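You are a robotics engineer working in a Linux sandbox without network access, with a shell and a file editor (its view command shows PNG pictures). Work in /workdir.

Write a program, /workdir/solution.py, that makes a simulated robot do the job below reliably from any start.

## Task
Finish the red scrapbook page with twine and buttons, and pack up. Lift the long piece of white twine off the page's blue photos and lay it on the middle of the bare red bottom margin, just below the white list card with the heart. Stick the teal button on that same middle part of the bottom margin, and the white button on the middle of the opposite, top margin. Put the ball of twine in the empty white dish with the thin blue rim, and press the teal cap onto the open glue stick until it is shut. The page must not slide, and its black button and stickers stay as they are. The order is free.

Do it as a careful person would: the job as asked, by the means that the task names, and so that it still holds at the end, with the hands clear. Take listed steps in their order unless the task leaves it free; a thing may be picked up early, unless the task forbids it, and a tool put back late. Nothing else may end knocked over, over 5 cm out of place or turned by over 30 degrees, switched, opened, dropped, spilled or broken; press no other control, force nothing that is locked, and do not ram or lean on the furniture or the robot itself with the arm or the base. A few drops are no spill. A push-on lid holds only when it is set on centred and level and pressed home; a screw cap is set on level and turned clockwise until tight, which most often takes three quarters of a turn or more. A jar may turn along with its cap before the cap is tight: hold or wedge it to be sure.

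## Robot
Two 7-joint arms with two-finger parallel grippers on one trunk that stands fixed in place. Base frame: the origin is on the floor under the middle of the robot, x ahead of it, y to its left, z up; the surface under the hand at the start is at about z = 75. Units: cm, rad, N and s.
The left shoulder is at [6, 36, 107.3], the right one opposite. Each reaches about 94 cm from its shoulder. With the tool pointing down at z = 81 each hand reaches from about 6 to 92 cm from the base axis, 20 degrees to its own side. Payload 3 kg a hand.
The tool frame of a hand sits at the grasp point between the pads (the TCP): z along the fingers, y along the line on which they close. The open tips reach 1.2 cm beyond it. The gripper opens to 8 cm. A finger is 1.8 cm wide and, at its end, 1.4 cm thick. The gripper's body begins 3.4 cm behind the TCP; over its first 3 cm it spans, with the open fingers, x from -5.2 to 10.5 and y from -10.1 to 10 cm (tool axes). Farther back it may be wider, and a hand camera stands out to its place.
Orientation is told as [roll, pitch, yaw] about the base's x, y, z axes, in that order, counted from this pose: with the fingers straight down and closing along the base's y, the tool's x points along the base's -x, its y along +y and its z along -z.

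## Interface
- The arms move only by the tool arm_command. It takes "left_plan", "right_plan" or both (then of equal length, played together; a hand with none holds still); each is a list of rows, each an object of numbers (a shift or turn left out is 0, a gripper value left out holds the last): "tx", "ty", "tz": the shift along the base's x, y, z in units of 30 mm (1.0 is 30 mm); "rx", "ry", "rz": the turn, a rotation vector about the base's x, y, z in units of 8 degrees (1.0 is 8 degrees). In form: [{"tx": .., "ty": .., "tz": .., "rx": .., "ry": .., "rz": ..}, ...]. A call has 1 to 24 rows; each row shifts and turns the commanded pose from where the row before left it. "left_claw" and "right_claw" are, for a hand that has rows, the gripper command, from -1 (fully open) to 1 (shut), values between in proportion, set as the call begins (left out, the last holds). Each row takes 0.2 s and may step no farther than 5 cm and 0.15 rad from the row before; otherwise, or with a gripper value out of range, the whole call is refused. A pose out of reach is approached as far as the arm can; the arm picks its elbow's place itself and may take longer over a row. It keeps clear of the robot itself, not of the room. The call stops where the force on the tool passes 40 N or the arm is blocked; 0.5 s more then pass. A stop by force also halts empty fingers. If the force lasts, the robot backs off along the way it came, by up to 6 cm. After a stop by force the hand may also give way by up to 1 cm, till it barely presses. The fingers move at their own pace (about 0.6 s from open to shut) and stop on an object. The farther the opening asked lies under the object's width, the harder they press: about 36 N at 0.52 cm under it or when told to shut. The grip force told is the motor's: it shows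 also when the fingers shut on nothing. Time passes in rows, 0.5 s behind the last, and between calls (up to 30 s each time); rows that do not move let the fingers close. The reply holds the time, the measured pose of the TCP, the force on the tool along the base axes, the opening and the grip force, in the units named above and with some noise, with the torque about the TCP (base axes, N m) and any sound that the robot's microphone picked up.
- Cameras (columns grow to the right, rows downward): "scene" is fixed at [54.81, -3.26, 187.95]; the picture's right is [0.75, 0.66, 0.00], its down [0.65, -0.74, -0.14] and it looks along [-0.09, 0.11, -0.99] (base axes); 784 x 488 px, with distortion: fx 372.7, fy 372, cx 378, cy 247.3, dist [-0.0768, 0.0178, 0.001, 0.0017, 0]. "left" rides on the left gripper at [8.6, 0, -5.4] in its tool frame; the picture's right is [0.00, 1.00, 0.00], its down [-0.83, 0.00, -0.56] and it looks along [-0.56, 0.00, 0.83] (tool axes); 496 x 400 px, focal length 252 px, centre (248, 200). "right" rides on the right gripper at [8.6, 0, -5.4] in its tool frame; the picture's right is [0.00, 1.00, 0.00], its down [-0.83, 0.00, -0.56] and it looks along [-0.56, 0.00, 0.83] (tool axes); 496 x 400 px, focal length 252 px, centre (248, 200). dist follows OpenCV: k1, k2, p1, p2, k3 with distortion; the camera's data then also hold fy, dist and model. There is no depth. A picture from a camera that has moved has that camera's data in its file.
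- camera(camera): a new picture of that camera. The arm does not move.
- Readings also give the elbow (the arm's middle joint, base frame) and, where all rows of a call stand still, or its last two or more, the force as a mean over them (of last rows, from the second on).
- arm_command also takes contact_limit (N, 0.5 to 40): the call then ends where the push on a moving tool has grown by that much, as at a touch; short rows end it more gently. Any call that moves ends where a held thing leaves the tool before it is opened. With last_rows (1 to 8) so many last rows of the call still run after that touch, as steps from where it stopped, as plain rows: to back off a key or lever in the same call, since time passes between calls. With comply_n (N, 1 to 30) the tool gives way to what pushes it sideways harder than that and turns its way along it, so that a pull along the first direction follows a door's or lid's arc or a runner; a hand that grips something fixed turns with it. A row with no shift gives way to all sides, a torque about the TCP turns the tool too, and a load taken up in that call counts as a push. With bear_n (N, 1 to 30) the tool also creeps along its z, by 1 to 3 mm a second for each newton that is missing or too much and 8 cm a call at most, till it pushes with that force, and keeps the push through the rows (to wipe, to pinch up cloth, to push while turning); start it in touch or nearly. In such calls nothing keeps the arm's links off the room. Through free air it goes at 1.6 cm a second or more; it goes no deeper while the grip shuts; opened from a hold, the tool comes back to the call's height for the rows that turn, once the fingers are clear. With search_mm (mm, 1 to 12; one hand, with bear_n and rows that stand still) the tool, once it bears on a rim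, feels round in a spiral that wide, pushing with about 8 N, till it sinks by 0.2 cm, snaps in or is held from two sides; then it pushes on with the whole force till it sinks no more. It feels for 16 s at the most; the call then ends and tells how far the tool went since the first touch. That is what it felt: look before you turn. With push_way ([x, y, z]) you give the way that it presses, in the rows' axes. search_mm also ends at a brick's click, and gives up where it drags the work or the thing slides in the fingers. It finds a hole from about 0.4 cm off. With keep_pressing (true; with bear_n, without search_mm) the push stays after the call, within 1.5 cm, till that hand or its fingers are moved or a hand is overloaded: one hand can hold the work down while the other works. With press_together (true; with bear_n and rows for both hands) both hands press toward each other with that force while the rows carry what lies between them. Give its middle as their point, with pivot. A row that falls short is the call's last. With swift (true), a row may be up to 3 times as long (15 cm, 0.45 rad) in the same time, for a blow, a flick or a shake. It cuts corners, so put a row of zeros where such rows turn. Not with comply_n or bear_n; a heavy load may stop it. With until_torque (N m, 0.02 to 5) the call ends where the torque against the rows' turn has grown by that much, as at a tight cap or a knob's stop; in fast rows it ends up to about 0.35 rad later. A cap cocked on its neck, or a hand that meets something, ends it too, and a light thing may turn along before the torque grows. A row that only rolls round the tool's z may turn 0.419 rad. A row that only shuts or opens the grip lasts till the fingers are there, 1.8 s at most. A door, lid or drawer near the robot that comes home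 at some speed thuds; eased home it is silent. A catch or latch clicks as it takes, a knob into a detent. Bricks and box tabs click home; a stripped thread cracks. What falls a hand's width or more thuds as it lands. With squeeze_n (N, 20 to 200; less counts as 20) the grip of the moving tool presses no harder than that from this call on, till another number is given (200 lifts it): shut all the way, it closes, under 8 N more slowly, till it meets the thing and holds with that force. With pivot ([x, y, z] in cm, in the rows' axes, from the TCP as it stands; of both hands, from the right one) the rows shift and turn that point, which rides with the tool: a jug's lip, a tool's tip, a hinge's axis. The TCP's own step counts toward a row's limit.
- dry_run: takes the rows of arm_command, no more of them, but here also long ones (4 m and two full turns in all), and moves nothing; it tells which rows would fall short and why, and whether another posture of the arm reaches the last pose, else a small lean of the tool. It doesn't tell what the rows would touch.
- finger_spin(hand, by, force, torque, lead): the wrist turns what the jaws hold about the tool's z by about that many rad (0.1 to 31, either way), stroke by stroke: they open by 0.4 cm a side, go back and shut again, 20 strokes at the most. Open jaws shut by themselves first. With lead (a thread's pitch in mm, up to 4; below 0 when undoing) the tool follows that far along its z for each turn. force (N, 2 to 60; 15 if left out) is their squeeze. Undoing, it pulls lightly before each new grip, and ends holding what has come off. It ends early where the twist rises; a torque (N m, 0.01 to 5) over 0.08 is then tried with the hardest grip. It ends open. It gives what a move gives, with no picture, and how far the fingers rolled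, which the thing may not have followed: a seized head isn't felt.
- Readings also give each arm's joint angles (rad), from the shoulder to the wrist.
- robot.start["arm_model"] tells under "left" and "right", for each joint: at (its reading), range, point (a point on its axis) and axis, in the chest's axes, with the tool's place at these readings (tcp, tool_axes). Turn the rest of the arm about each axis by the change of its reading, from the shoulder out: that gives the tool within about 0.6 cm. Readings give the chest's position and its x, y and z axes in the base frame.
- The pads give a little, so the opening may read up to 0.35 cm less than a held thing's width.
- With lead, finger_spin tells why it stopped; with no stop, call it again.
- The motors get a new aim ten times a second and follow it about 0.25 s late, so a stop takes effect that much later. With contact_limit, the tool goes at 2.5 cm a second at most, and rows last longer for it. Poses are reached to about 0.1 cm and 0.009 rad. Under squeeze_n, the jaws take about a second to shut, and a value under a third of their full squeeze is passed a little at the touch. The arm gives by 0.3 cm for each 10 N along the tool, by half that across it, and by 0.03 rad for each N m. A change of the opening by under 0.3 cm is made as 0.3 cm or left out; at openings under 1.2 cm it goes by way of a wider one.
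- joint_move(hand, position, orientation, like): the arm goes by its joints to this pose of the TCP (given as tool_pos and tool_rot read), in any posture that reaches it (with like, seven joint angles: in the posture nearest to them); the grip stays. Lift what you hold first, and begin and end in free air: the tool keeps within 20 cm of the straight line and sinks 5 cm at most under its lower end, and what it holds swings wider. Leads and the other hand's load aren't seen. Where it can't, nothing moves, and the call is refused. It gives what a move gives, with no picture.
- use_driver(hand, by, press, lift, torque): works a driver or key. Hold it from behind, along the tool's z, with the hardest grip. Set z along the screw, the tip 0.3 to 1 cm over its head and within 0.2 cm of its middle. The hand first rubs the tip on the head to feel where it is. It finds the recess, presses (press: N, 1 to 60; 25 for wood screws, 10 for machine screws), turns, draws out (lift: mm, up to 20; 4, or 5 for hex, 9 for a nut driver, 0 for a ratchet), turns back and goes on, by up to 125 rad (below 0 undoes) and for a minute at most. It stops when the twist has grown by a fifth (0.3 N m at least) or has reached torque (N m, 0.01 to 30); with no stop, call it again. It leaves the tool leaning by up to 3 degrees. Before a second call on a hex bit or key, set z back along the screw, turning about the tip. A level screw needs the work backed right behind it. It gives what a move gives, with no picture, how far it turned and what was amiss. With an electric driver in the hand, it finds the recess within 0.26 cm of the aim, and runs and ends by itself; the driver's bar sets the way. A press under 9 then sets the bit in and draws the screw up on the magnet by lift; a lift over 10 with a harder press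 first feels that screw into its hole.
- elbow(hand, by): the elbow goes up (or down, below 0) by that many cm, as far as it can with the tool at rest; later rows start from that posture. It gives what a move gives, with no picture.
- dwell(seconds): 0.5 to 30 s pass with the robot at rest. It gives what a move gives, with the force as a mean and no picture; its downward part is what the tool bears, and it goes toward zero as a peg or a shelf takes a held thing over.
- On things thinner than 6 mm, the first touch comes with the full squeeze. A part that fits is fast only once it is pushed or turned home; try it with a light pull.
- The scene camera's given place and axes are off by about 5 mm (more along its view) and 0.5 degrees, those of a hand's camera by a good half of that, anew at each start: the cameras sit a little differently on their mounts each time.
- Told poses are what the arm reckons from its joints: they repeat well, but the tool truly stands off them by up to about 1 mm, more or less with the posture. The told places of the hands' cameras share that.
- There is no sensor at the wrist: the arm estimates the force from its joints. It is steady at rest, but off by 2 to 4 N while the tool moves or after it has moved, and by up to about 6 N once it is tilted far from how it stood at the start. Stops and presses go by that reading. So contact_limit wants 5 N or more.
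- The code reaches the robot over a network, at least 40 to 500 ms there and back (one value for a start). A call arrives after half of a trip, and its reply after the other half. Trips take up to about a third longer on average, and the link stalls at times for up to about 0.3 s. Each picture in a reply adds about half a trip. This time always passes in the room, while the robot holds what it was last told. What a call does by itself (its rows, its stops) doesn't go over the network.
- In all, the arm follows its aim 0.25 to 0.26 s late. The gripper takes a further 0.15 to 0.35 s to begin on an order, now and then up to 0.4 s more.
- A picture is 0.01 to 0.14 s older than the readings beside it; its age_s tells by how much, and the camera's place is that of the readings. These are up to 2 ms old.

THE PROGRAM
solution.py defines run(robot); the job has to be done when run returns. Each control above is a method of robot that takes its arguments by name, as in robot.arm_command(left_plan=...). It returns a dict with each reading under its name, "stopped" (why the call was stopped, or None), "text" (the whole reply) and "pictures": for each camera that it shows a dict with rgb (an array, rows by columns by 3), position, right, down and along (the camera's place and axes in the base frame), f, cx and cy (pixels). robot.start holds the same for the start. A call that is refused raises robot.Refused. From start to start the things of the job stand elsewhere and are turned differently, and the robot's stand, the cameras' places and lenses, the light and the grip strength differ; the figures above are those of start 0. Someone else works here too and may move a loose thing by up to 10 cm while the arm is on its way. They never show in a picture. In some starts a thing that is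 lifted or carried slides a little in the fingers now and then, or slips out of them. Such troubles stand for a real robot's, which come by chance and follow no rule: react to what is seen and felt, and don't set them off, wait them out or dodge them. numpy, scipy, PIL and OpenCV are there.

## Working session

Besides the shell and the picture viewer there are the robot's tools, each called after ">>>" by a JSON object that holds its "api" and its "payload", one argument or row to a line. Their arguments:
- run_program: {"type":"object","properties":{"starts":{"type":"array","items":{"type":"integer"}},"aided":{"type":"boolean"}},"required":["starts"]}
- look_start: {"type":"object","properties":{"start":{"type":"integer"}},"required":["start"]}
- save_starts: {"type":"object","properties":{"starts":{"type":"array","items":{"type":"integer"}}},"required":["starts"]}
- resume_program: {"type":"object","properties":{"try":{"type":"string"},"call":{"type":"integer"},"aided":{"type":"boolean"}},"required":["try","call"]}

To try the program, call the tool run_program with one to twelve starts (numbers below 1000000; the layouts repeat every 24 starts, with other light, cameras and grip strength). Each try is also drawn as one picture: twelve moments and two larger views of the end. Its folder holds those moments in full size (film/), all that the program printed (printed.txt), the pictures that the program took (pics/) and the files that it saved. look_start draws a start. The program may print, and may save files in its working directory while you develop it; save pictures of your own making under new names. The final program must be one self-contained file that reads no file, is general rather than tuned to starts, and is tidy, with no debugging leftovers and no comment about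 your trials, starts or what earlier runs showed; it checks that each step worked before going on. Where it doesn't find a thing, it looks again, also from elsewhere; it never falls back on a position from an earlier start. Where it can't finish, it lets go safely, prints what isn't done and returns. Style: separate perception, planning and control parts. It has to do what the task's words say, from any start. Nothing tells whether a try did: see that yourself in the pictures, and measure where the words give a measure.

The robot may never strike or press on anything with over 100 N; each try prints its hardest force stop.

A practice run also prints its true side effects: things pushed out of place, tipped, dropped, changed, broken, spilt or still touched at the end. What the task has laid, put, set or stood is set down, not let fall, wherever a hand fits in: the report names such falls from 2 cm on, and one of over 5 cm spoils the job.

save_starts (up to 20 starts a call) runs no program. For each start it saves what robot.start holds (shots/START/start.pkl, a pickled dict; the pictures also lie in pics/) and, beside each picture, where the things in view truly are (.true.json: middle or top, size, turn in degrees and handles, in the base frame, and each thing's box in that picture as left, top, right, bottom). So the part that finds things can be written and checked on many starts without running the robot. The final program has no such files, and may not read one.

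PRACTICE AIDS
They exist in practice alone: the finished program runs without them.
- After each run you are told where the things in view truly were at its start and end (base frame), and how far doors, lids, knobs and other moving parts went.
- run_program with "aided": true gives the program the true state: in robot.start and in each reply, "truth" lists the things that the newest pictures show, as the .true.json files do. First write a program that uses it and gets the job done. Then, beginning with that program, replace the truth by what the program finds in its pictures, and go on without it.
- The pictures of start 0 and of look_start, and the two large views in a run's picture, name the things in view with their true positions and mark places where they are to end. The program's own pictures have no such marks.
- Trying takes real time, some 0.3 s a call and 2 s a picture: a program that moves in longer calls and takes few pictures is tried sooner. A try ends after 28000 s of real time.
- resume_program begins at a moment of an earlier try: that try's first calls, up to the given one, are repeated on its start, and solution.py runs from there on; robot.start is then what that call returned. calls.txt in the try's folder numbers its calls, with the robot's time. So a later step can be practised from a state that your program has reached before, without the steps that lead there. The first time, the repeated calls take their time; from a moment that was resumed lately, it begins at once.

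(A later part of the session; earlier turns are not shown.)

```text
truly, at the end (base frame, cm): long piece of twine middle [56.7, 10.9, 75.1]; page bottom margin top [56.9, 10.5, 75.0], turned -95.0 degrees; self-adhesive button middle [82.6, 4.4, 75.3], turned 52.0 degrees; page top margin top [82.6, 4.7, 75.0], turned -95.0 degrees; self-adhesive button middle [57.9, 8.8, 75.3], turned 41.0 degrees; ball of twine middle [35.1, 57.7, 79.1], turned -137.0 degrees; bead dish middle [35.0, 57.7, 76.2], turned -43.0 degrees; glue stick middle [33.1, -12.8, 79.1], turned 37.0 degrees; paper word strip middle [56.0, 46.4, 75.1], its own corners [[55.8, 47.8, 75.1], [55.7, 45.0, 75.1], [56.2, 44.9, 75.1], [56.3, 47.8, 75.1]], 100% lying open; paper label middle [56.9, 45.8, 75.2], its own corners [[56.9, 47.2, 75.2], [56.4, 44.5, 75.2], [56.9, 44.3, 75.2], [57.4, 47.1, 75.2]], 100% lying open; black paper offcut middle [56.6, 43.6, 75.0], its own corners [[52.5, 44.2, 75.0], [55.8, 40.1, 75.0], [60.4, 42.5, 75.0], [57.6, 47.7, 75.0]], 100% lying open; card strip middle [58.0, -51.5, 75.0], turned -93.0 degrees; white tape roll middle [59.5, 46.8, 75.7], turned -90.0 degrees; starry paper card middle [58.8, 47.6, 75.1], its own corners [[56.7, 51.1, 75.1], [56.3, 43.6, 75.1], [61.0, 44.1, 75.2], [61.2, 51.6, 75.2]], 100% lying open; seat ticket middle [59.2, 46.1, 75.2], its own corners [[58.0, 48.3, 75.2], [58.6, 43.6, 75.2], [60.2, 43.9, 75.2], [60.1, 48.6, 75.2]], 100% lying open; paper ticket middle [59.5, 46.9, 75.2], its own corners [[57.6, 47.7, 75.2], [59.6, 44.7, 75.2], [61.4, 46.0, 75.3], [59.4, 49.0, 75.2]], 100% lying open
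truly, parts that move: press crank turns from 0 (shut) to 360 (open) degrees: 0 at the start, 0 to 0 on the way, 0 at the end; punch lever turns from -14 (shut) to 0 (open) degrees: -14 at the start, -14 to -14 on the way, -14 at the end; punch ram slides from -1 (shut) to 14 (open) mm: 12.2 at the start, 12.2 to 12.2 on the way, 12.2 at the end
All done.

start 120: the program ran to its end; ended at 346 s after 167 calls; force stops 0; side effects: none; picture: runs/025_start120/film.png
truly, at the start (base frame, cm): long piece of twine middle [67.8, -3.1, 75.5]; page bottom margin top [56.8, 5.4, 75.0], turned -95.0 degrees; self-adhesive button middle [47.9, -3.6, 75.3], turned -9.0 degrees; page top margin top [82.5, -0.4, 75.0], turned -95.0 degrees; self-adhesive button middle [40.6, 12.3, 75.3], turned 81.0 degrees; ball of twine middle [43.7, 24.4, 78.3], turned 23.0 degrees; bead dish middle [40.9, 46.6, 76.2], turned -70.0 degrees; glue stick middle [37.7, -15.9, 79.1], turned -59.0 degrees; self-adhesive button middle [67.0, -28.5, 75.3], turned -90.0 degrees; self-adhesive button middle [67.5, -33.5, 75.3], turned -65.0 degrees; ticket booth sticker middle [68.3, -8.1, 75.6], turned -90.0 degrees; self-adhesive button middle [62.1, 7.5, 75.4], turned -70.0 degrees; glue stick cap middle [42.0, -24.0, 76.7], turned -90.0 degrees; card middle [76.0, -33.0, 75.0], turned -86.0 degrees; short piece of twine middle [64.1, 8.7, 75.3]; film strip paper middle [59.3, 33.9, 75.0], its own corners [[56.6, 34.8, 75.0], [57.7, 31.6, 75.0], [62.0, 33.1, 75.0], [61.0, 36.3, 75.0]], 100% lying open
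truly, at the end (base frame, cm): long piece of twine middle [56.9, 6.0, 75.1]; page bottom margin top [56.9, 5.5, 75.0], turned -95.0 degrees; self-adhesive button middle [82.7, -0.4, 75.3], turned 158.0 degrees; page top margin top [82.6, -0.3, 75.0], turned -95.0 degrees; self-adhesive button middle [57.6, 2.6, 75.3], turned 18.0 degrees; ball of twine middle [40.9, 46.6, 79.1], turned 57.0 degrees; bead dish middle [40.9, 46.6, 76.2], turned -70.0 degrees; glue stick middle [37.7, -15.9, 79.1], turned -59.0 degrees; paper word strip middle [56.0, 41.4, 75.1], its own corners [[55.8, 42.8, 75.1], [55.7, 40.0, 75.1], [56.2, 39.9, 75.1], [56.3, 42.8, 75.1]], 100% lying open; paper label middle [56.9, 40.8, 75.2], its own corners [[56.9, 42.2, 75.2], [56.4, 39.5, 75.2], [56.9, 39.3, 75.2], [57.4, 42.1, 75.2]], 100% lying open; card strip middle [58.0, -56.5, 75.0], turned -93.0 degrees; black paper offcut middle [56.6, 38.6, 75.0], its own corners [[52.5, 39.2, 75.0], [55.8, 35.1, 75.0], [60.4, 37.5, 75.0], [57.6, 42.7, 75.0]], 100% lying open; starry paper card middle [58.8, 42.6, 75.1], its own corners [[56.7, 46.1, 75.1], [56.3, 38.6, 75.1], [61.0, 39.1, 75.2], [61.2, 46.6, 75.2]], 100% lying open; white tape roll middle [59.5, 41.8, 75.7], turned -90.0 degrees; paper ticket middle [59.5, 41.9, 75.2], its own corners [[57.6, 42.7, 75.2], [59.6, 39.7, 75.2], [61.4, 41.0, 75.3], [59.4, 44.0, 75.2]], 100% lying open; seat ticket middle [59.2, 41.1, 75.2], its own corners [[58.0, 43.3, 75.2], [58.6, 38.6, 75.2], [60.2, 38.9, 75.2], [60.1, 43.6, 75.2]], 100% lying open
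All done.

start 121: the program ran to its end; ended at 526 s after 239 calls; force stops 0; side effects: none; picture: runs/025_start121/film.png
truly, at the start (base frame, cm): long piece of twine middle [72.8, -18.0, 75.5]; page bottom margin top [61.8, -9.5, 75.0], turned -95.0 degrees; self-adhesive button middle [51.8, -29.2, 75.3], turned -123.0 degrees; page top margin top [87.5, -15.4, 75.0], turned -95.0 degrees; self-adhesive button middle [40.5, -1.6, 75.3], turned 165.0 degrees; ball of twine middle [47.7, 20.2, 78.3], turned 154.0 degrees; bead dish middle [44.1, 42.9, 76.2], turned 176.0 degrees; glue stick middle [38.2, -34.8, 79.1], turned -122.0 degrees; glue stick cap middle [47.0, -39.0, 76.7], turned -90.0 degrees; film strip paper middle [64.3, 19.0, 75.0], its own corners [[61.6, 19.8, 75.0], [62.7, 16.6, 75.0], [67.0, 18.1, 75.0], [66.0, 21.4, 75.0]], 100% lying open; paper camera middle [64.3, 21.2, 75.2], its own corners [[62.5, 23.4, 75.2], [61.4, 20.8, 75.2], [66.1, 19.0, 75.2], [67.2, 21.5, 75.3]], 100% lying open; paper pennant middle [64.6, 21.7, 75.2], its own corners [[63.3, 21.7, 75.2], [63.3, 21.5, 75.2], [66.3, 20.5, 75.3], [65.4, 23.1, 75.2]], 100% lying open; black paper offcut middle [61.6, 23.6, 75.0], its own corners [[57.5, 24.3, 75.0], [60.8, 20.1, 75.0], [65.4, 22.5, 75.0], [62.6, 27.7, 75.0]], 100% lying open; paper film frame middle [68.2, 20.6, 75.3], its own corners [[66.7, 21.2, 75.2], [67.1, 19.4, 75.2], [69.6, 20.1, 75.3], [69.2, 21.9, 75.3]], 100% lying open; paper label middle [61.9, 25.8, 75.2], its own corners [[61.9, 27.2, 75.2], [61.4, 24.5, 75.2], [61.9, 24.3, 75.2], [62.4, 27.1, 75.2]], 100% lying open; round paper tag middle [67.7, 22.9, 75.3], its own corners [[65.7, 24.8, 75.2], [65.7, 20.8, 75.3],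 [69.7, 21.0, 75.4], [69.7, 25.1, 75.3]], 100% lying open
truly, at the end (base frame, cm): long piece of twine middle [61.4, -8.2, 75.1]; page bottom margin top [61.9, -9.6, 75.0], turned -95.0 degrees; self-adhesive button middle [87.6, -15.5, 75.3], turned 63.0 degrees; page top margin top [87.6, -15.4, 75.0], turned -95.0 degrees; self-adhesive button middle [62.3, -10.4, 75.3], turned -157.0 degrees; ball of twine middle [44.3, 42.9, 79.1], turned -176.0 degrees; bead dish middle [44.1, 42.9, 76.2], turned 176.0 degrees; glue stick middle [38.2, -34.7, 79.1], turned -122.0 degrees; glue stick cap middle [38.2, -34.7, 83.0], turned -99.0 degrees; blank photo paper middle [63.0, 56.5, 75.0], turned -84.0 degrees; desk cleaner bottle trigger middle [70.9, 74.0, 93.0], turned to -0.0 degrees (shut 0.0, open 20.0); sponge middle [59.5, 72.5, 76.4]
truly, parts that move: desk cleaner bottle trigger turns from 0 (shut) to 20 (open) degrees: -0 at the start, -0 to -0 on the way, -0 at the end
To shut the glue stick: the stick does not show from close by.
All done.

start 122: the program ran to its end; ended at 402 s after 176 calls; force stops 0; side effects: none; picture: runs/025_start122/film.png
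truly, at the start (base frame, cm): long piece of twine middle [67.8, -3.1, 75.5]; page bottom margin top [56.8, 5.4, 75.0], turned -95.0 degrees; self-adhesive button middle [44.4, -1.7, 75.3], turned 169.0 degrees; page top margin top [82.5, -0.4, 75.0], turned -95.0 degrees; self-adhesive button middle [30.7, 19.9, 75.3], turned -40.0 degrees; ball of twine middle [27.7, 33.1, 78.3], turned 144.0 degrees; bead dish middle [42.3, 24.2, 76.2], turned -158.0 degrees; glue stick middle [30.8, -16.6, 79.1], turned -4.0 degrees; film strip paper middle [59.3, 33.9, 75.0], its own corners [[56.6, 34.8, 75.0], [57.7, 31.6, 75.0], [62.0, 33.1, 75.0], [61.0, 36.3, 75.0]], 100% lying open; paper camera middle [59.3, 36.2, 75.2], its own corners [[57.5, 38.4, 75.2], [56.4, 35.8, 75.2], [61.1, 33.9, 75.2], [62.2, 36.5, 75.3]], 100% lying open; paper pennant middle [59.6, 36.7, 75.2], its own corners [[58.3, 36.7, 75.2], [58.3, 36.5, 75.2], [61.4, 35.5, 75.3], [60.4, 38.1, 75.2]], 100% lying open; paper clock face middle [59.5, 36.6, 75.1], its own corners [[58.1, 37.9, 75.1], [58.1, 35.1, 75.1], [61.0, 35.2, 75.2], [61.0, 38.1, 75.2]], 100% lying open; paper film frame middle [63.2, 35.6, 75.3], its own corners [[61.7, 36.1, 75.2], [62.1, 34.4, 75.2], [64.6, 35.1, 75.3], [64.2, 36.9, 75.3]], 100% lying open; round paper tag middle [62.7, 37.9, 75.3], its own corners [[60.8, 39.8, 75.2], [60.7, 35.8, 75.3], [64.7, 36.0, 75.4], [64.7, 40.1, 75.3]], 100% lying open; brown tape roll middle [68.7, 28.6, 75.3], turned -90.0 degrees; black paper offcut middle [56.6, 38.6, 75.0], its own corners [[52.5, 39.2, 75.0], [55.8, 35.1, 75.0], [60.4, 37.5, 75.0], [57.6, 42.7, 75.0]], 100% lying open
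truly, at the end (base frame, cm): long piece of twine middle [56.2, 6.7, 75.1]; page bottom margin top [56.8, 5.5, 75.0], turned -95.0 degrees; self-adhesive button middle [82.5, -0.3, 75.3], turned -28.0 degrees; page top margin top [82.6, -0.3, 75.0], turned -95.0 degrees; self-adhesive button middle [57.3, 3.9, 75.3], turned -83.0 degrees; ball of twine middle [44.4, 19.3, 79.1], turned 129.0 degrees; bead dish middle [44.3, 19.4, 76.2], turned -160.0 degrees; glue stick middle [30.8, -16.6, 79.1], turned -4.0 degrees; paper label middle [56.9, 40.8, 75.2], its own corners [[56.9, 42.2, 75.2], [56.4, 39.5, 75.2], [56.9, 39.3, 75.2], [57.4, 42.1, 75.2]], 100% lying open; card strip middle [58.0, -56.5, 75.0], turned -93.0 degrees; black paper offcut middle [56.6, 38.6, 75.0], its own corners [[52.5, 39.2, 75.0], [55.8, 35.1, 75.0], [60.4, 37.5, 75.0], [57.6, 42.7, 75.0]], 100% lying open; starry paper card middle [58.8, 42.6, 75.1], its own corners [[56.7, 46.1, 75.1], [56.3, 38.6, 75.1], [61.0, 39.1, 75.2], [61.2, 46.6, 75.2]], 100% lying open; white tape roll middle [59.5, 41.8, 75.7], turned -90.0 degrees; paper ticket middle [59.5, 41.9, 75.2], its own corners [[57.6, 42.7, 75.2], [59.6, 39.7, 75.2], [61.4, 41.0, 75.3], [59.4, 44.0, 75.2]], 100% lying open; seat ticket middle [59.2, 41.1, 75.2], its own corners [[58.0, 43.3, 75.2], [58.6, 38.6, 75.2], [60.2, 38.9, 75.2], [60.1, 43.6, 75.2]], 100% lying open; paper camera middle [59.3, 36.2, 75.2], its own corners [[57.5, 38.4, 75.2], [56.4, 35.8, 75.2], [61.1, 33.9, 75.2], [62.2, 36.5, 75.3]], 100% lying open
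All done.

start 123: the program ran to its end; ended at 474 s after 203 calls; force stops 0; side effects: none; picture: runs/025_start123/film.png
truly, at the start (base frame, cm): long piece of twine middle [67.8, -3.0, 75.5]; page bottom margin top [56.8, 5.5, 75.0], turned -95.0 degrees; self-adhesive button middle [45.2, 5.5, 75.3], turned 134.0 degrees; page top margin top [82.5, -0.4, 75.0], turned -95.0 degrees; self-adhesive button middle [40.0, 8.0, 75.3], turned -90.0 degrees; ball of twine middle [41.1, 29.1, 78.3], turned -41.0 degrees; bead dish middle [26.7, 16.8, 76.2], turned 86.0 degrees; glue stick middle [45.2, -14.7, 79.1], turned -53.0 degrees; brown tape roll middle [68.7, 28.6, 75.3], turned -90.0 degrees; glue stick cap middle [42.0, -24.0, 76.7], turned -90.0 degrees; film strip paper middle [59.3, 34.0, 75.0], its own corners [[56.6, 34.8, 75.0], [57.7, 31.6, 75.0], [62.0, 33.1, 75.0], [61.0, 36.4, 75.0]], 100% lying open; paper film frame middle [63.2, 35.6, 75.3], its own corners [[61.7, 36.2, 75.2], [62.1, 34.4, 75.2], [64.6, 35.1, 75.3], [64.2, 36.9, 75.3]], 100% lying open; paper camera middle [59.3, 36.2, 75.2], its own corners [[57.5, 38.4, 75.2], [56.4, 35.8, 75.2], [61.1, 34.0, 75.2], [62.2, 36.5, 75.3]], 100% lying open; paper pennant middle [59.6, 36.7, 75.2], its own corners [[58.3, 36.7, 75.2], [58.3, 36.5, 75.2], [61.3, 35.5, 75.3], [60.4, 38.1, 75.2]], 100% lying open; paper clock face middle [59.5, 36.6, 75.1], its own corners [[58.1, 38.0, 75.1], [58.1, 35.1, 75.1], [61.0, 35.2, 75.2], [61.0, 38.1, 75.2]], 100% lying open; short piece of twine middle [64.1, 8.7, 75.3]
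truly, at the end (base frame, cm): long piece of twine middle [56.6, 6.4, 75.1]; page bottom margin top [56.8, 5.5, 75.0], turned -95.0 degrees; self-adhesive button middle [82.6, -0.5, 75.3], turned -70.0 degrees; page top margin top [82.5, -0.4, 75.0], turned -95.0 degrees; self-adhesive button middle [56.8, 2.8, 75.3], turned 121.0 degrees; ball of twine middle [28.1, 7.9, 79.1], turned -83.0 degrees; bead dish middle [28.0, 7.9, 76.2], turned 83.0 degrees; glue stick middle [45.2, -14.8, 79.1], turned -53.0 degrees; paper word strip middle [56.0, 41.4, 75.1], its own corners [[55.8, 42.8, 75.1], [55.7, 40.0, 75.1], [56.2, 39.9, 75.1], [56.3, 42.8, 75.1]], 100% lying open; paper label middle [56.9, 40.8, 75.2], its own corners [[56.9, 42.2, 75.2], [56.4, 39.5, 75.2], [56.9, 39.3, 75.2], [57.4, 42.1, 75.2]], 100% lying open; card strip middle [58.0, -56.5, 75.0], turned -93.0 degrees; black paper offcut middle [56.6, 38.6, 75.0], its own corners [[52.5, 39.3, 75.0], [55.8, 35.1, 75.0], [60.4, 37.5, 75.0], [57.6, 42.7, 75.0]], 100% lying open; starry paper card middle [58.8, 42.6, 75.1], its own corners [[56.7, 46.1, 75.1], [56.2, 38.6, 75.1], [61.0, 39.1, 75.2], [61.2, 46.6, 75.2]], 100% lying open; small paper flag middle [57.4, 39.3, 75.2], its own corners [[57.0, 39.1, 75.2], [57.0, 38.9, 75.2], [57.8, 38.6, 75.2], [57.7, 40.7, 75.2]], 100% lying open; white tape roll middle [59.4, 41.8, 75.7], turned -90.0 degrees; paper ticket middle [59.5, 41.9, 75.2], its own corners [[57.6, 42.7, 75.2], [59.5, 39.7, 75.2], [61.4, 41.0, 75.3], [59.4, 44.0, 75.2]], 100% lying open
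truly, parts that move: punch lever turns from -14 (shut) to 0 (open) degrees: -14 at the start, -14 to -14 on the way, -14 at the end; punch ram slides from -1 (shut) to 14 (open) mm: 12.2 at the start, 12.2 to 12.2 on the way, 12.2 at the end
To put the ball in the dish: the left hand was stopped in row 4 (left hand): the held thing left the tool; the commanded pose is now the measured one.
All done.

start 124: the program ran to its end; ended at 500 s after 223 calls; force stops 0; side effects: none; picture: runs/025_start124/film.png
truly, at the start (base frame, cm): long piece of twine middle [67.8, -3.1, 75.5]; page bottom margin top [56.8, 5.4, 75.0], turned -95.0 degrees; self-adhesive button middle [47.5, -4.8, 75.3], turned -95.0 degrees; page top margin top [82.5, -0.4, 75.0], turned -95.0 degrees; self-adhesive button middle [36.3, 11.3, 75.3], turned 114.0 degrees; ball of twine middle [35.3, 23.5, 78.3], turned -88.0 degrees; bead dish middle [43.6, 51.4, 76.2], turned 109.0 degrees; glue stick middle [33.6, -18.9, 79.1], turned -55.0 degrees; glue stick cap middle [42.0, -24.0, 76.7], turned -90.0 degrees; film strip paper middle [59.3, 33.9, 75.0], its own corners [[56.6, 34.8, 75.0], [57.7, 31.6, 75.0], [62.0, 33.1, 75.0], [61.0, 36.3, 75.0]], 100% lying open; paper camera middle [59.3, 36.2, 75.2], its own corners [[57.5, 38.4, 75.2], [56.4, 35.8, 75.2], [61.1, 33.9, 75.2], [62.2, 36.5, 75.3]], 100% lying open; paper pennant middle [59.6, 36.7, 75.2], its own corners [[58.3, 36.7, 75.2], [58.3, 36.5, 75.2], [61.4, 35.5, 75.3], [60.4, 38.1, 75.2]], 100% lying open; paper clock face middle [59.5, 36.6, 75.1], its own corners [[58.1, 37.9, 75.1], [58.1, 35.1, 75.1], [61.0, 35.2, 75.2], [61.0, 38.1, 75.2]], 100% lying open; paper film frame middle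 [63.2, 35.6, 75.3], its own corners [[61.7, 36.1, 75.2], [62.1, 34.4, 75.2], [64.6, 35.1, 75.3], [64.2, 36.9, 75.3]], 100% lying open; black paper offcut middle [56.6, 38.6, 75.0], its own corners [[52.5, 39.2, 75.0], [55.8, 35.1, 75.0], [60.4, 37.5, 75.0], [57.6, 42.7, 75.0]], 100% lying open; small paper flag middle [57.4, 39.3, 75.2], its own corners [[57.0, 39.0, 75.2], [57.0, 38.9, 75.2], [57.8, 38.6, 75.2], [57.7, 40.7, 75.2]], 100% lying open
truly, at the end (base frame, cm): long piece of twine middle [57.0, 6.5, 75.1]; page bottom margin top [56.9, 5.4, 75.0], turned -95.0 degrees; self-adhesive button middle [82.5, -0.3, 75.3], turned 74.0 degrees; page top margin top [82.7, -0.4, 75.0], turned -95.0 degrees; self-adhesive button middle [57.4, 2.5, 75.3], turned 107.0 degrees; ball of twine middle [43.6, 51.4, 79.1], turned -43.0 degrees; bead dish middle [43.6, 51.4, 76.2], turned 109.0 degrees; glue stick middle [33.6, -18.9, 79.1], turned -55.0 degrees; paper word strip middle [56.0, 41.4, 75.1], its own corners [[55.8, 42.8, 75.1], [55.7, 40.0, 75.1], [56.2, 39.9, 75.1], [56.3, 42.8, 75.1]], 100% lying open; paper label middle [56.9, 40.8, 75.2], its own corners [[56.9, 42.2, 75.2], [56.4, 39.5, 75.2], [56.9, 39.3, 75.2], [57.4, 42.1, 75.2]], 100% lying open; card strip middle [58.0, -56.5, 75.0], turned -93.0 degrees; black paper offcut middle [56.6, 38.6, 75.0], its own corners [[52.5, 39.2, 75.0], [55.8, 35.1, 75.0], [60.4, 37.5, 75.0], [57.6, 42.7, 75.0]], 100% lying open; starry paper card middle [58.8, 42.6, 75.1], its own corners [[56.7, 46.1, 75.1], [56.3, 38.6, 75.1], [61.0, 39.1, 75.2], [61.2, 46.6, 75.2]], 100% lying open; small paper flag middle [57.4, 39.3, 75.2], its own corners [[57.0, 39.0, 75.2], [57.0, 38.9, 75.2], [57.8, 38.6, 75.2], [57.7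, 40.7, 75.2]], 100% lying open; white tape roll middle [59.5, 41.8, 75.7], turned -90.0 degrees; glue stick cap middle [33.6, -18.9, 83.0], turned -76.0 degrees
To stick on the teal button: the fingers shut to 0.0 cm, not on the teal button.
To stick on the teal button: the right hand was stopped in row 9 (right hand): the held thing left the tool; the commanded pose is now the measured one.
All done.

start 125: the program ran to its end; ended at 378 s after 175 calls; force stops 0; side effects: none; picture: runs/025_start125/film.png
truly, at the start (base frame, cm): long piece of twine middle [67.8, -3.0, 75.5]; page bottom margin top [56.8, 5.5, 75.0], turned -95.0 degrees; self-adhesive button middle [47.5, -20.2, 75.3], turned 172.0 degrees; page top margin top [82.5, -0.4, 75.0], turned -95.0 degrees; self-adhesive button middle [33.9, 16.7, 75.3], turned -69.0 degrees; ball of twine middle [26.8, 5.1, 78.3], turned -146.0 degrees; bead dish middle [38.7, 46.1, 76.2], turned -39.0 degrees; glue stick middle [33.7, -16.8, 79.1], turned 33.0 degrees; self-adhesive button middle [67.0, -28.5, 75.3], turned -90.0 degrees; self-adhesive button middle [67.5, -33.5, 75.3], turned -65.0 degrees; card middle [76.0, -33.0, 75.0], turned -86.0 degrees; glue stick cap middle [42.0, -24.0, 76.7], turned -90.0 degrees; film strip paper middle [59.3, 34.0, 75.0], its own corners [[56.6, 34.8, 75.0], [57.7, 31.6, 75.0], [62.0, 33.1, 75.0], [61.0, 36.4, 75.0]], 100% lying open; paper camera middle [59.3, 36.2, 75.2], its own corners [[57.5, 38.4, 75.2], [56.4, 35.8, 75.2], [61.1, 34.0, 75.2], [62.2, 36.5, 75.3]], 100% lying open; ticket booth sticker middle [68.3, -8.1, 75.6], turned -90.0 degrees; paper clock face middle [59.5, 36.6, 75.1], its own corners [[58.1, 38.0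, 75.1], [58.1, 35.1, 75.1], [61.0, 35.2, 75.2], [61.0, 38.1, 75.2]], 100% lying open
truly, at the end (base frame, cm): long piece of twine middle [56.9, 6.3, 75.1]; page bottom margin top [56.8, 5.5, 75.0], turned -95.0 degrees; self-adhesive button middle [82.4, -0.7, 75.3], turned -4.0 degrees; page top margin top [82.5, -0.4, 75.0], turned -95.0 degrees; self-adhesive button middle [57.3, 2.4, 75.3], turned -139.0 degrees; ball of twine middle [31.8, 50.3, 79.1], turned -61.0 degrees; bead dish middle [31.9, 50.3, 76.2], turned -36.0 degrees; glue stick middle [33.7, -16.8, 79.1], turned 33.0 degrees; paper word strip middle [56.0, 41.4, 75.1], its own corners [[55.8, 42.8, 75.1], [55.7, 40.0, 75.1], [56.2, 39.9, 75.1], [56.3, 42.8, 75.1]], 100% lying open; paper label middle [56.9, 40.8, 75.2], its own corners [[56.9, 42.2, 75.2], [56.4, 39.5, 75.2], [56.9, 39.3, 75.2], [57.4, 42.1, 75.2]], 100% lying open; card strip middle [58.0, -56.5, 75.0], turned -93.0 degrees; black paper offcut middle [56.6, 38.6, 75.0], its own corners [[52.5, 39.3, 75.0], [55.8, 35.1, 75.0], [60.4, 37.5, 75.0], [57.6, 42.7, 75.0]], 100% lying open; starry paper card middle [58.8, 42.6, 75.1], its own corners [[56.7, 46.1, 75.1], [56.2, 38.6, 75.1], [61.0, 39.1, 75.2], [61.2, 46.6, 75.2]], 100% lying open; small paper flag middle [57.4, 39.3, 75.2], its own corners [[57.0, 39.1, 75.2], [57.0, 38.9, 75.2], [57.8, 38.6, 75.2], [57.7, 40.7, 75.2]], 100% lying open; white tape roll middle [59.4, 41.8, 75.7], turned -90.0 degrees; paper ticket middle [59.5, 41.9, 75.2], its own corners [[57.6, 42.7, 75.2], [59.5, 39.7, 75.2], [61.4, 41.0, 75.3], [59.4, 44.0, 75.2]], 100% lying open
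truly, parts that move: press crank turns from 0 (shut) to 360 (open) degrees: 0 at the start, 0 to 0 on the way, 0 at the end; punch lever turns from -14 (shut) to 0 (open) degrees: -14 at the start, -14 to -14 on the way, -14 at the end
All done.

start 126: the program ran to its end; ended at 465 s after 197 calls; force stops 0; side effects: none; picture: runs/025_start126/film.png
truly, at the start (base frame, cm): long piece of twine middle [67.8, -3.0, 75.5]; page bottom margin top [56.8, 5.5, 75.0], turned -95.0 degrees; self-adhesive button middle [46.4, 3.8, 75.3], turned -143.0 degrees; page top margin top [82.5, -0.4, 75.0], turned -95.0 degrees; self-adhesive button middle [41.3, 10.5, 75.3], turned -101.0 degrees; ball of twine middle [46.2, 38.4, 78.3], turned 71.0 degrees; bead dish middle [33.5, 53.7, 76.2], turned -157.0 degrees; glue stick middle [35.6, -16.3, 79.1], turned 0.0 degrees; ticket booth sticker middle [68.3, -8.1, 75.6], turned -90.0 degrees; glue stick cap middle [42.0, -24.0, 76.7], turned -90.0 degrees; self-adhesive button middle [67.0, -28.5, 75.3], turned -90.0 degrees; scrapbook page middle [69.6, 3.0, 75.2], turned -95.0 degrees; film strip paper middle [59.3, 34.0, 75.0], its own corners [[56.6, 34.8, 75.0], [57.7, 31.6, 75.0], [62.0, 33.1, 75.0], [61.0, 36.4, 75.0]], 100% lying open; paper camera middle [59.3, 36.2, 75.2], its own corners [[57.5, 38.4, 75.2], [56.4, 35.8, 75.2], [61.1, 34.0, 75.2], [62.2, 36.5, 75.3]], 100% lying open; black paper offcut middle [56.6, 38.6, 75.0], its own corners [[52.5, 39.3, 75.0], [55.8, 35.1, 75.0], [60.4, 37.5, 75.0], [57.6, 42.7, 75.0]], 100% lying open; paper clock face middle [59.5, 36.6, 75.1], its own corners [[58.1, 38.0, 75.1], [58.1, 35.1, 75.1], [61.0, 35.2, 75.2], [61.0, 38.1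, 75.2]], 100% lying open
truly, at the end (base frame, cm): long piece of twine middle [56.4, 5.6, 75.1]; page bottom margin top [56.8, 5.5, 75.0], turned -95.0 degrees; self-adhesive button middle [82.5, -0.4, 75.3], turned 18.0 degrees; page top margin top [82.5, -0.4, 75.0], turned -95.0 degrees; self-adhesive button middle [57.6, 4.3, 75.3], turned -127.0 degrees; ball of twine middle [33.6, 53.9, 79.1], turned 104.0 degrees; bead dish middle [33.5, 53.7, 76.2], turned -157.0 degrees; glue stick middle [35.7, -16.3, 79.1], turned 0.0 degrees; paper word strip middle [56.0, 41.4, 75.1], its own corners [[55.8, 42.8, 75.1], [55.7, 40.0, 75.1], [56.2, 39.9, 75.1], [56.3, 42.8, 75.1]], 100% lying open; paper label middle [56.9, 40.8, 75.2], its own corners [[56.9, 42.2, 75.2], [56.4, 39.5, 75.2], [56.9, 39.3, 75.2], [57.4, 42.1, 75.2]], 100% lying open; card strip middle [58.0, -56.5, 75.0], turned -93.0 degrees; black paper offcut middle [56.6, 38.6, 75.0], its own corners [[52.5, 39.3, 75.0], [55.8, 35.1, 75.0], [60.4, 37.5, 75.0], [57.6, 42.7, 75.0]], 100% lying open; starry paper card middle [58.8, 42.6, 75.1], its own corners [[56.7, 46.1, 75.1], [56.2, 38.6, 75.1], [61.0, 39.1, 75.2], [61.2, 46.6, 75.2]], 100% lying open; small paper flag middle [57.4, 39.3, 75.2], its own corners [[57.0, 39.1, 75.2], [57.0, 38.9, 75.2], [57.8, 38.6, 75.2], [57.7, 40.7, 75.2]], 100% lying open; white tape roll middle [59.4, 41.8, 75.7], turned -90.0 degrees; paper ticket middle [59.5, 41.9, 75.2], its own corners [[57.6, 42.7, 75.2], [59.5, 39.7, 75.2], [61.4, 41.0, 75.3], [59.4, 44.0, 75.2]], 100% lying open
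truly, parts that move: punch lever turns from -14 (shut) to 0 (open) degrees: -14 at the start, -14 to -14 on the way, -14 at the end; punch ram slides from -1 (shut) to 14 (open) mm: 12.2 at the start, 12.2 to 12.2 on the way, 12.2 at the end
To stick on the teal button: the right hand was stopped in row 12 (right hand): the held thing left the tool; the commanded pose is now the measured one.
All done.

start 127: the program ran to its end; ended at 449 s after 173 calls; force stops 0; side effects: none; picture: runs/025_start127/film.png
truly, at the start (base frame, cm): long piece of twine middle [67.8, -3.1, 75.5]; page bottom margin top [56.8, 5.4, 75.0], turned -95.0 degrees; self-adhesive button middle [43.4, -2.7, 75.3], turned -130.0 degrees; page top margin top [82.5, -0.4, 75.0], turned -95.0 degrees; self-adhesive button middle [26.4, -0.5, 75.3], turned -175.0 degrees; ball of twine middle [31.1, 9.4, 78.3], turned -116.0 degrees; bead dish middle [33.5, 41.1, 76.2], turned 156.0 degrees; glue stick middle [45.4, -14.9, 79.1], turned -49.0 degrees; self-adhesive button middle [62.1, 7.5, 75.4], turned -70.0 degrees; film strip paper middle [59.3, 33.9, 75.0], its own corners [[56.6, 34.8, 75.0], [57.7, 31.6, 75.0], [62.0, 33.1, 75.0], [61.0, 36.3, 75.0]], 100% lying open; short piece of twine middle [64.1, 8.7, 75.3]; paper camera middle [59.3, 36.2, 75.2], its own corners [[57.5, 38.4, 75.2], [56.4, 35.8, 75.2], [61.1, 33.9, 75.2], [62.2, 36.5, 75.3]], 100% lying open; brown tape roll middle [68.7, 28.6, 75.3], turned -90.0 degrees; paper pennant middle [59.6, 36.7, 75.2], its own corners [[58.3, 36.7, 75.2], [58.3, 36.5, 75.2], [61.4, 35.5, 75.3], [60.4, 38.1, 75.2]], 100% lying open; paper film frame middle [63.2, 35.6, 75.3], its own corners [[61.7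, 36.1, 75.2], [62.1, 34.4, 75.2], [64.6, 35.1, 75.3], [64.2, 36.9, 75.3]], 100% lying open; black paper offcut middle [56.6, 38.6, 75.0], its own corners [[52.5, 39.2, 75.0], [55.8, 35.1, 75.0], [60.4, 37.5, 75.0], [57.6, 42.7, 75.0]], 100% lying open
truly, at the end (base frame, cm): long piece of twine middle [56.8, 6.3, 75.1]; page bottom margin top [56.8, 5.4, 75.0], turned -95.0 degrees; self-adhesive button middle [82.5, -0.5, 75.3], turned 34.0 degrees; page top margin top [82.5, -0.4, 75.0], turned -95.0 degrees; self-adhesive button middle [57.4, 2.4, 75.3], turned -118.0 degrees; ball of twine middle [33.5, 41.1, 79.1], turned -60.0 degrees; bead dish middle [33.5, 41.1, 76.2], turned 156.0 degrees; glue stick middle [45.4, -14.9, 79.1], turned -49.0 degrees; paper label middle [56.9, 40.8, 75.2], its own corners [[56.9, 42.2, 75.2], [56.4, 39.5, 75.2], [56.9, 39.3, 75.2], [57.4, 42.1, 75.2]], 100% lying open; card strip middle [58.0, -56.5, 75.0], turned -93.0 degrees; black paper offcut middle [56.6, 38.6, 75.0], its own corners [[52.5, 39.2, 75.0], [55.8, 35.1, 75.0], [60.4, 37.5, 75.0], [57.6, 42.7, 75.0]], 100% lying open; starry paper card middle [58.8, 42.6, 75.1], its own corners [[56.7, 46.1, 75.1], [56.3, 38.6, 75.1], [61.0, 39.1, 75.2], [61.2, 46.6, 75.2]], 100% lying open; white tape roll middle [59.5, 41.8, 75.7], turned -90.0 degrees; paper ticket middle [59.5, 41.9, 75.2], its own corners [[57.6, 42.7, 75.2], [59.6, 39.7, 75.2], [61.4, 41.0, 75.3], [59.4, 44.0, 75.2]], 100% lying open; seat ticket middle [59.2, 41.1, 75.2], its own corners [[58.0, 43.3, 75.2], [58.6, 38.6, 75.2], [60.2, 38.9, 75.2], [60.1, 43.6, 75.2]], 100% lying open; paper camera middle [59.3, 36.2, 75.2], its own corners [[57.5, 38.4, 75.2], [56.4, 35.8, 75.2], [61.1, 33.9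, 75.2], [62.2, 36.5, 75.3]], 100% lying open
truly, parts that move: press crank turns from 0 (shut) to 360 (open) degrees: 0 at the start, 0 to 0 on the way, 0 at the end; punch lever turns from -14 (shut) to 0 (open) degrees: -14 at the start, -14 to -14 on the way, -14 at the end; punch ram slides from -1 (shut) to 14 (open) mm: 12.2 at the start, 12.2 to 12.2 on the way, 12.2 at the end
All done.
```

View /workdir/runs/025_start124/film.png

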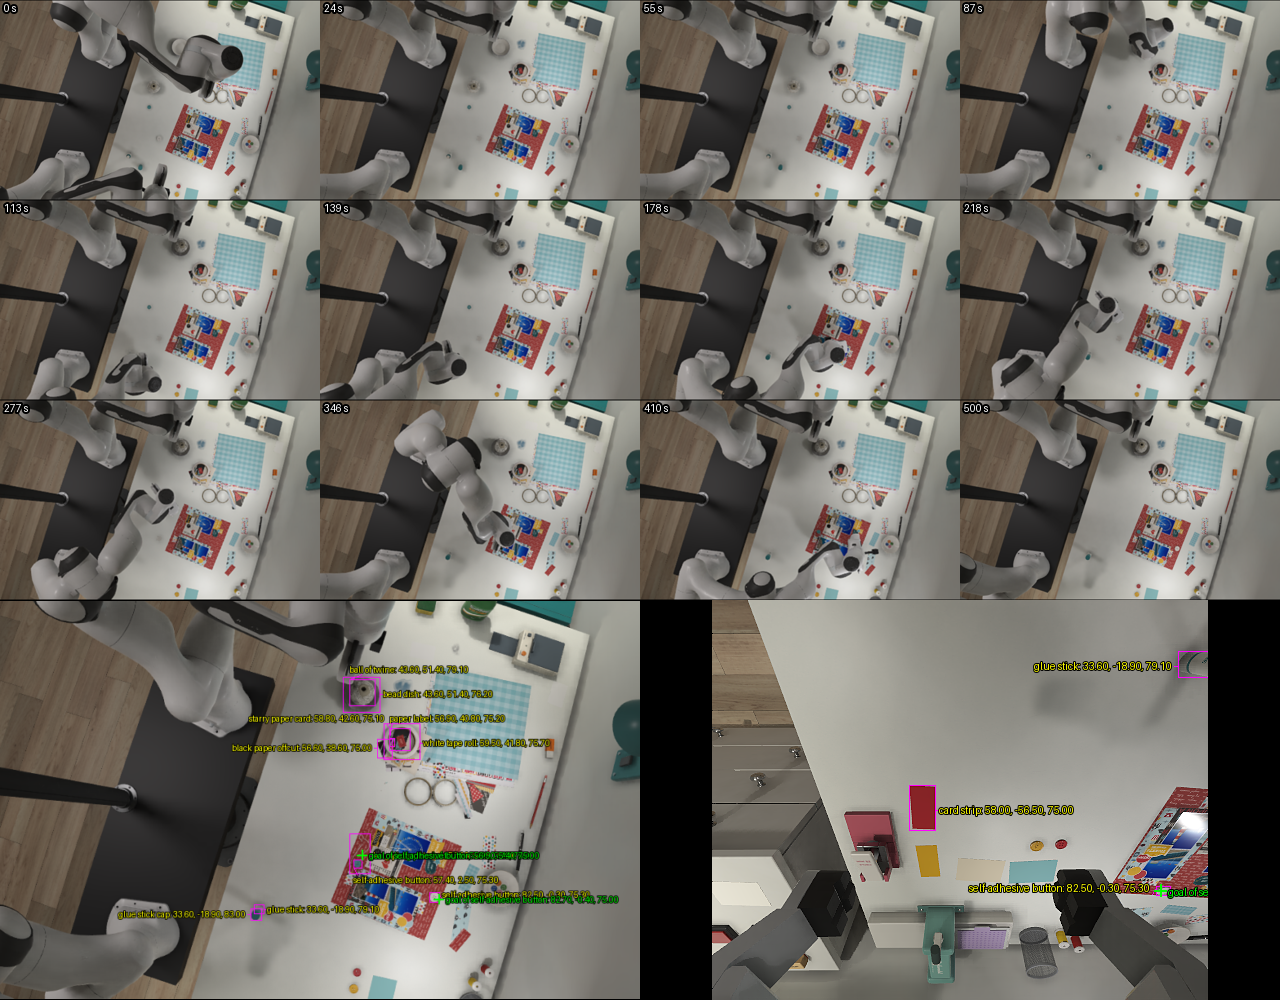

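```bash
cd /workdir; cp built.py ckpt_025.py; grep -n "shut_stick\|inspect" runs/025_start121/log.txt | cut -c1-220 | head -50; grep -A1 "inspect" runs/025_start121/log.txt | grep "find " | head
```

```text
30:22 pack_ball/inspect/look_down_on/arm_for/use/rest/go_to_rest/travel arm r10  t56.1 p[ 37.97 -50.08 108.3 ] F[ 0.6  0.9 -0.5] w8.0 g0.1 q[-0.2 -0.1  1.1]
31:23 pack_ball/inspect/look_down_on/travel arm l10  t58.9 p[49.41 43.97 82.13] F[-0.9 -1.9 -0.7] w8.0 g0.1 q[-0.3  0.1  1.2]
32:24 pack_ball/inspect/look_down_on/look cam l  {twine:[72.8,-18.0,75.5],white:[51.8,-29.2,75.3],teal:[40.5,-1.6,75.3],ball:[47.7,20.2,78.3],dish:[44.1,42.9,76.2],stick:[38.2,-34.8,79.1]}
58:44 shut_stick/inspect/look_down_on/travel arm l17  t102.1 p[67.98 -3.13 87.95] F[ 0.  -1.   0.8] w8.0 g0.1 q[-0.   0.6  1.2]
59:45 shut_stick/inspect/look_down_on/look cam l  {twine:[72.8,-18.0,75.5],white:[51.8,-29.2,75.3],teal:[40.5,-1.6,75.3],ball:[44.3,42.9,79.1],dish:[44.1,42.9,76.2],stick:[38.2,-34.8,79.1],page:[74.6,-12.0,75.2]}
61:46 shut_stick/inspect/search/look_down_on/arm_for/use/rest/go_to_rest/travel arm l21  t107.5 p[ 37.98  49.98 108.22] F[ 0.6 -0.9  0.7] w8.0 g0.1 q[-0.4 -0.3  1.2]
62:47 shut_stick/inspect/search/look_down_on/travel arm r17  t111.8 p[ 63.1  -11.25  91.68] F[-1.5 -1.   0.5] w8.0 g0.1 q[ 0.2 -0.1  1.7]
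63:48 shut_stick/inspect/search/look_down_on/look cam r  {twine:[72.8,-18.0,75.5],white:[51.8,-29.2,75.3],teal:[40.5,-1.6,75.3],ball:[44.3,42.9,79.1],dish:[44.1,42.9,76.2],stick:[38.2,-34.8,79.1],page:[74.6,-12.0,75.2],c
64:49 shut_stick/inspect/search/look_down_on/travel arm r13  t115.6 p[64.09 -0.57 91.71] F[-1.9 -0.4 -1.1] w8.0 g0.0 q[ 0.2 -0.6  1.5]
65:50 shut_stick/inspect/search/look_down_on/look cam r  {twine:[72.8,-18.0,75.5],white:[51.8,-29.2,75.3],teal:[40.5,-1.6,75.3],ball:[44.3,42.9,79.1],dish:[44.1,42.9,76.2],stick:[38.2,-34.8,79.1],page:[74.6,-12.0,75.2]}
66:51 shut_stick/inspect/search/look_down_on/travel arm r10  t118.8 p[ 67.53 -15.4   91.78] F[-1.3  0.1 -1.3] w8.0 g0.0 q[ 0.2 -0.4  1.6]
67:52 shut_stick/inspect/search/look_down_on/look cam r  {twine:[72.8,-18.0,75.5],white:[51.8,-29.2,75.3],teal:[40.5,-1.6,75.3],ball:[44.3,42.9,79.1],dish:[44.1,42.9,76.2],stick:[38.2,-34.8,79.1],page:[74.6,-12.0,75.2]}
69:53 shut_stick/inspect/look_down_on/travel arm r11  t122.3 p[51.84  5.96 87.84] F[-0.8 -0.5  0.3] w8.0 g0.0 q[ 0.3 -0.2  1.7]
70:54 shut_stick/inspect/look_down_on/look cam r  {twine:[72.8,-18.0,75.5],white:[51.8,-29.2,75.3],teal:[40.5,-1.6,75.3],ball:[44.3,42.9,79.1],dish:[44.1,42.9,76.2],stick:[38.2,-34.8,79.1]}
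72:55 shut_stick/inspect/search/look_down_on/travel arm r7  t125.0 p[45.06  0.21 91.74] F[-0.8 -0.1 -0.8] w8.0 g0.0 q[ 0.3 -0.1  1.5]
73:56 shut_stick/inspect/search/look_down_on/look cam r  {twine:[72.8,-18.0,75.5],white:[51.8,-29.2,75.3],teal:[40.5,-1.6,75.3],ball:[44.3,42.9,79.1],dish:[44.1,42.9,76.2],stick:[38.2,-34.8,79.1]}
74:57 shut_stick/inspect/search/look_down_on/travel arm r7  t127.6 p[50.02  8.67 91.65] F[-0.6 -1.8  0.1] w8.0 g0.1 q[ 0.3 -0.3  1.7]
75:58 shut_stick/inspect/search/look_down_on/look cam r  {twine:[72.8,-18.0,75.5],white:[51.8,-29.2,75.3],teal:[40.5,-1.6,75.3],ball:[44.3,42.9,79.1],dish:[44.1,42.9,76.2],stick:[38.2,-34.8,79.1]}
76:59 shut_stick/inspect/search/look_down_on/travel arm r10  t130.8 p[52.75 -7.81 91.77] F[-0.7  1.  -1.2] w8.0 g0.1 q[ 0.2 -0.1  1.5]
77:60 shut_stick/inspect/search/look_down_on/look cam r  {twine:[72.8,-18.0,75.5],white:[51.8,-29.2,75.3],teal:[40.5,-1.6,75.3],ball:[44.3,42.9,79.1],dish:[44.1,42.9,76.2],stick:[38.2,-34.8,79.1],page:[74.6,-12.0,75.2],c
79:61 shut_stick/inspect/search/survey/use/rest/go_to_rest/travel arm r17  t135.5 p[ 37.99 -50.01 108.27] F[ 2.   0.9 -0.1] w8.0 g0.2 q[-0.2 -0.1  1.1]
80:62 shut_stick/inspect/search/survey/grip arm l1 {'squeeze_n': 200, 'left_claw': -1.0} t136.5 p[ 38.    49.97 108.23] F[-0.7  0.1 -0.2] w8.0 g0.1 q[-0.4 -0.3  1.2]
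81:63 shut_stick/inspect/search/survey/travel arm l9  t139.1 p[44.24 46.68 95.71] F[-1.4 -1.  -0.6] w8.0 g0.0 q[-0.4  0.   1.4]
82:64 shut_stick/inspect/search/survey cam l  {twine:[72.8,-18.0,75.5],white:[51.8,-29.2,75.3],teal:[40.5,-1.6,75.3],ball:[44.3,42.9,79.1],dish:[44.1,42.9,76.2],stick:[38.2,-34.8,79.1],cap:[47.0,-39.0,76.7]}
83:65 shut_stick/inspect/search/survey/travel arm l8  t141.9 p[60.37 46.21 95.7 ] F[-1.  -0.5 -0.3] w8.0 g0.1 q[-0.4  0.1  1.6]
84:66 shut_stick/inspect/search/survey cam l  {twine:[72.8,-18.0,75.5],white:[51.8,-29.2,75.3],teal:[40.5,-1.6,75.3],ball:[44.3,42.9,79.1],dish:[44.1,42.9,76.2],stick:[38.2,-34.8,79.1]}
85:67 shut_stick/inspect/search/survey/travel arm l12  t145.6 p[60.03 15.79 95.76] F[-1.2 -1.7  0.6] w8.0 g0.1 q[-0.1  0.1  1.7]
86:68 shut_stick/inspect/search/survey cam l  {twine:[72.8,-18.0,75.5],white:[51.8,-29.2,75.3],teal:[40.5,-1.6,75.3],ball:[44.3,42.9,79.1],dish:[44.1,42.9,76.2],stick:[38.2,-34.8,79.1]}
87:69 shut_stick/inspect/search/survey/travel arm l8  t148.4 p[43.7  14.85 95.76] F[-0.5 -1.3 -1. ] w8.0 g0.0 q[-0.   0.   1.4]
88:70 shut_stick/inspect/search/survey cam l  {twine:[72.8,-18.0,75.5],white:[51.8,-29.2,75.3],teal:[40.5,-1.6,75.3],ball:[44.3,42.9,79.1],dish:[44.1,42.9,76.2],stick:[38.2,-34.8,79.1]}
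89:71 shut_stick/inspect/search/survey/use/rest/go_to_rest/travel arm l16  t152.9 p[ 37.97  49.92 108.28] F[-0.1 -0.7  2.1] w8.0 g0.0 q[-0.4 -0.3  1.2]
90:72 shut_stick/inspect/search/survey/grip arm r1 {'squeeze_n': 200, 'right_claw': -1.0} t153.8 p[ 38.01 -49.99 108.27] F[ 0.5 -0.2 -0.2] w8.0 g0.0 q[-0.2 -0.1  1.1]
91:73 shut_stick/inspect/search/survey/travel arm r17  t158.1 p[42.88 -3.73 95.69] F[-0.8 -1.7 -0.5] w8.0 g0.0 q[ 0.4 -0.1  1.5]
92:74 shut_stick/inspect/search/survey cam r  {twine:[72.8,-18.0,75.5],white:[51.8,-29.2,75.3],teal:[40.5,-1.6,75.3],ball:[44.3,42.9,79.1],dish:[44.1,42.9,76.2],stick:[38.2,-34.8,79.1],page:[74.6,-12.0,75.2],cap:[47.0,-3
93:75 shut_stick/inspect/search/survey/travel arm r8  t160.9 p[59.57 -4.79 95.72] F[-0.2  0.1 -0.3] w8.0 g0.0 q[ 0.2 -0.1  1.8]
94:76 shut_stick/inspect/search/survey cam r  {twine:[72.8,-18.0,75.5],white:[51.8,-29.2,75.3],teal:[40.5,-1.6,75.3],ball:[44.3,42.9,79.1],dish:[44.1,42.9,76.2],stick:[38.2,-34.8,79.1],page:[74.6,-12.0,75.2]}
95:77 shut_stick/inspect/search/survey/travel arm r11  t164.3 p[ 60.46 -31.43  95.77] F[ 0.8  0.1 -0.1] w8.0 g0.1 q[ 0.1 -0.   1.6]
96:78 shut_stick/inspect/search/survey cam r  {twine:[72.8,-18.0,75.5],white:[51.8,-29.2,75.3],teal:[40.5,-1.6,75.3],ball:[44.3,42.9,79.1],dish:[44.1,42.9,76.2],stick:[38.2,-34.8,79.1],cap:[47.0,-39.0,76.7],page:[74.6,-1
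97:79 shut_stick/inspect/search/survey/travel arm r8  t167.1 p[ 44.38 -31.19  95.67] F[ 0.8 -0.6  0. ] w8.0 g0.0 q[0.1 0.  1.4]
98:80 shut_stick/inspect/search/survey cam r  {twine:[72.8,-18.0,75.5],white:[51.8,-29.2,75.3],teal:[40.5,-1.6,75.3],ball:[44.3,42.9,79.1],dish:[44.1,42.9,76.2],stick:[38.2,-34.8,79.1],cap:[47.0,-39.0,76.7],page:[74.6,-1
100:81 shut_stick/inspect/look_down_on/travel arm r16  t171.8 p[45.99 13.51 87.91] F[-1.6 -0.8  0.7] w8.0 g0.0 q[ 0.4 -0.6  1.6]
101:82 shut_stick/inspect/look_down_on/look cam r  {twine:[72.8,-18.0,75.5],white:[51.8,-29.2,75.3],teal:[40.5,-1.6,75.3],ball:[44.3,42.9,79.1],dish:[44.1,42.9,76.2],stick:[38.2,-34.8,79.1]}
103:83 shut_stick/inspect/search/look_down_on/travel arm r10  t175.0 p[43.3   6.36 91.77] F[-0.6 -0.9 -0.9] w8.0 g0.0 q[ 0.4 -0.2  1.6]
104:84 shut_stick/inspect/search/look_down_on/look cam r  {twine:[72.8,-18.0,75.5],white:[51.8,-29.2,75.3],teal:[40.5,-1.6,75.3],ball:[44.3,42.9,79.1],dish:[44.1,42.9,76.2],stick:[38.2,-34.8,79.1]}
105:85 shut_stick/inspect/search/look_down_on/travel arm r10  t178.2 p[45.84 14.86 91.69] F[-1.  -1.5  0.4] w8.0 g0.0 q[ 0.4 -0.6  1.7]
106:86 shut_stick/inspect/search/look_down_on/look cam r  {twine:[72.8,-18.0,75.5],white:[51.8,-29.2,75.3],teal:[40.5,-1.6,75.3],ball:[44.3,42.9,79.1],dish:[44.1,42.9,76.2],stick:[38.2,-34.8,79.1]}
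107:87 shut_stick/inspect/search/look_down_on/travel arm r13  t182.1 p[51.07 -1.51 91.7 ] F[-0.9  0.1  0.2] w8.0 g0.1 q[ 0.3 -0.2  1.6]
108:88 shut_stick/inspect/search/look_down_on/look cam r  {twine:[72.8,-18.0,75.5],white:[51.8,-29.2,75.3],teal:[40.5,-1.6,75.3],ball:[44.3,42.9,79.1],dish:[44.1,42.9,76.2],stick:[38.2,-34.8,79.1],page:[74.6,-12.0,75.2]}
110:89 shut_stick/inspect/search/survey/use/rest/go_to_rest/travel arm r18  t186.9 p[ 38.03 -50.02 108.32] F[1.2 0.4 0.1] w8.0 g0.1 q[-0.1 -0.1  1.1]
111:90 shut_stick/inspect/search/survey/grip arm l1 {'squeeze_n': 200, 'left_claw': -1.0} t187.9 p[ 37.96  49.93 108.29] F[-0.8  0.1  0.3] w8.0 g0.0 q[-0.4 -0.3  1.2]
   find dish [44.05 42.99] 1.00
   find stick 
   find stick 
   find stick 
   find stick [ 38.3  -34.78] 0.92
```

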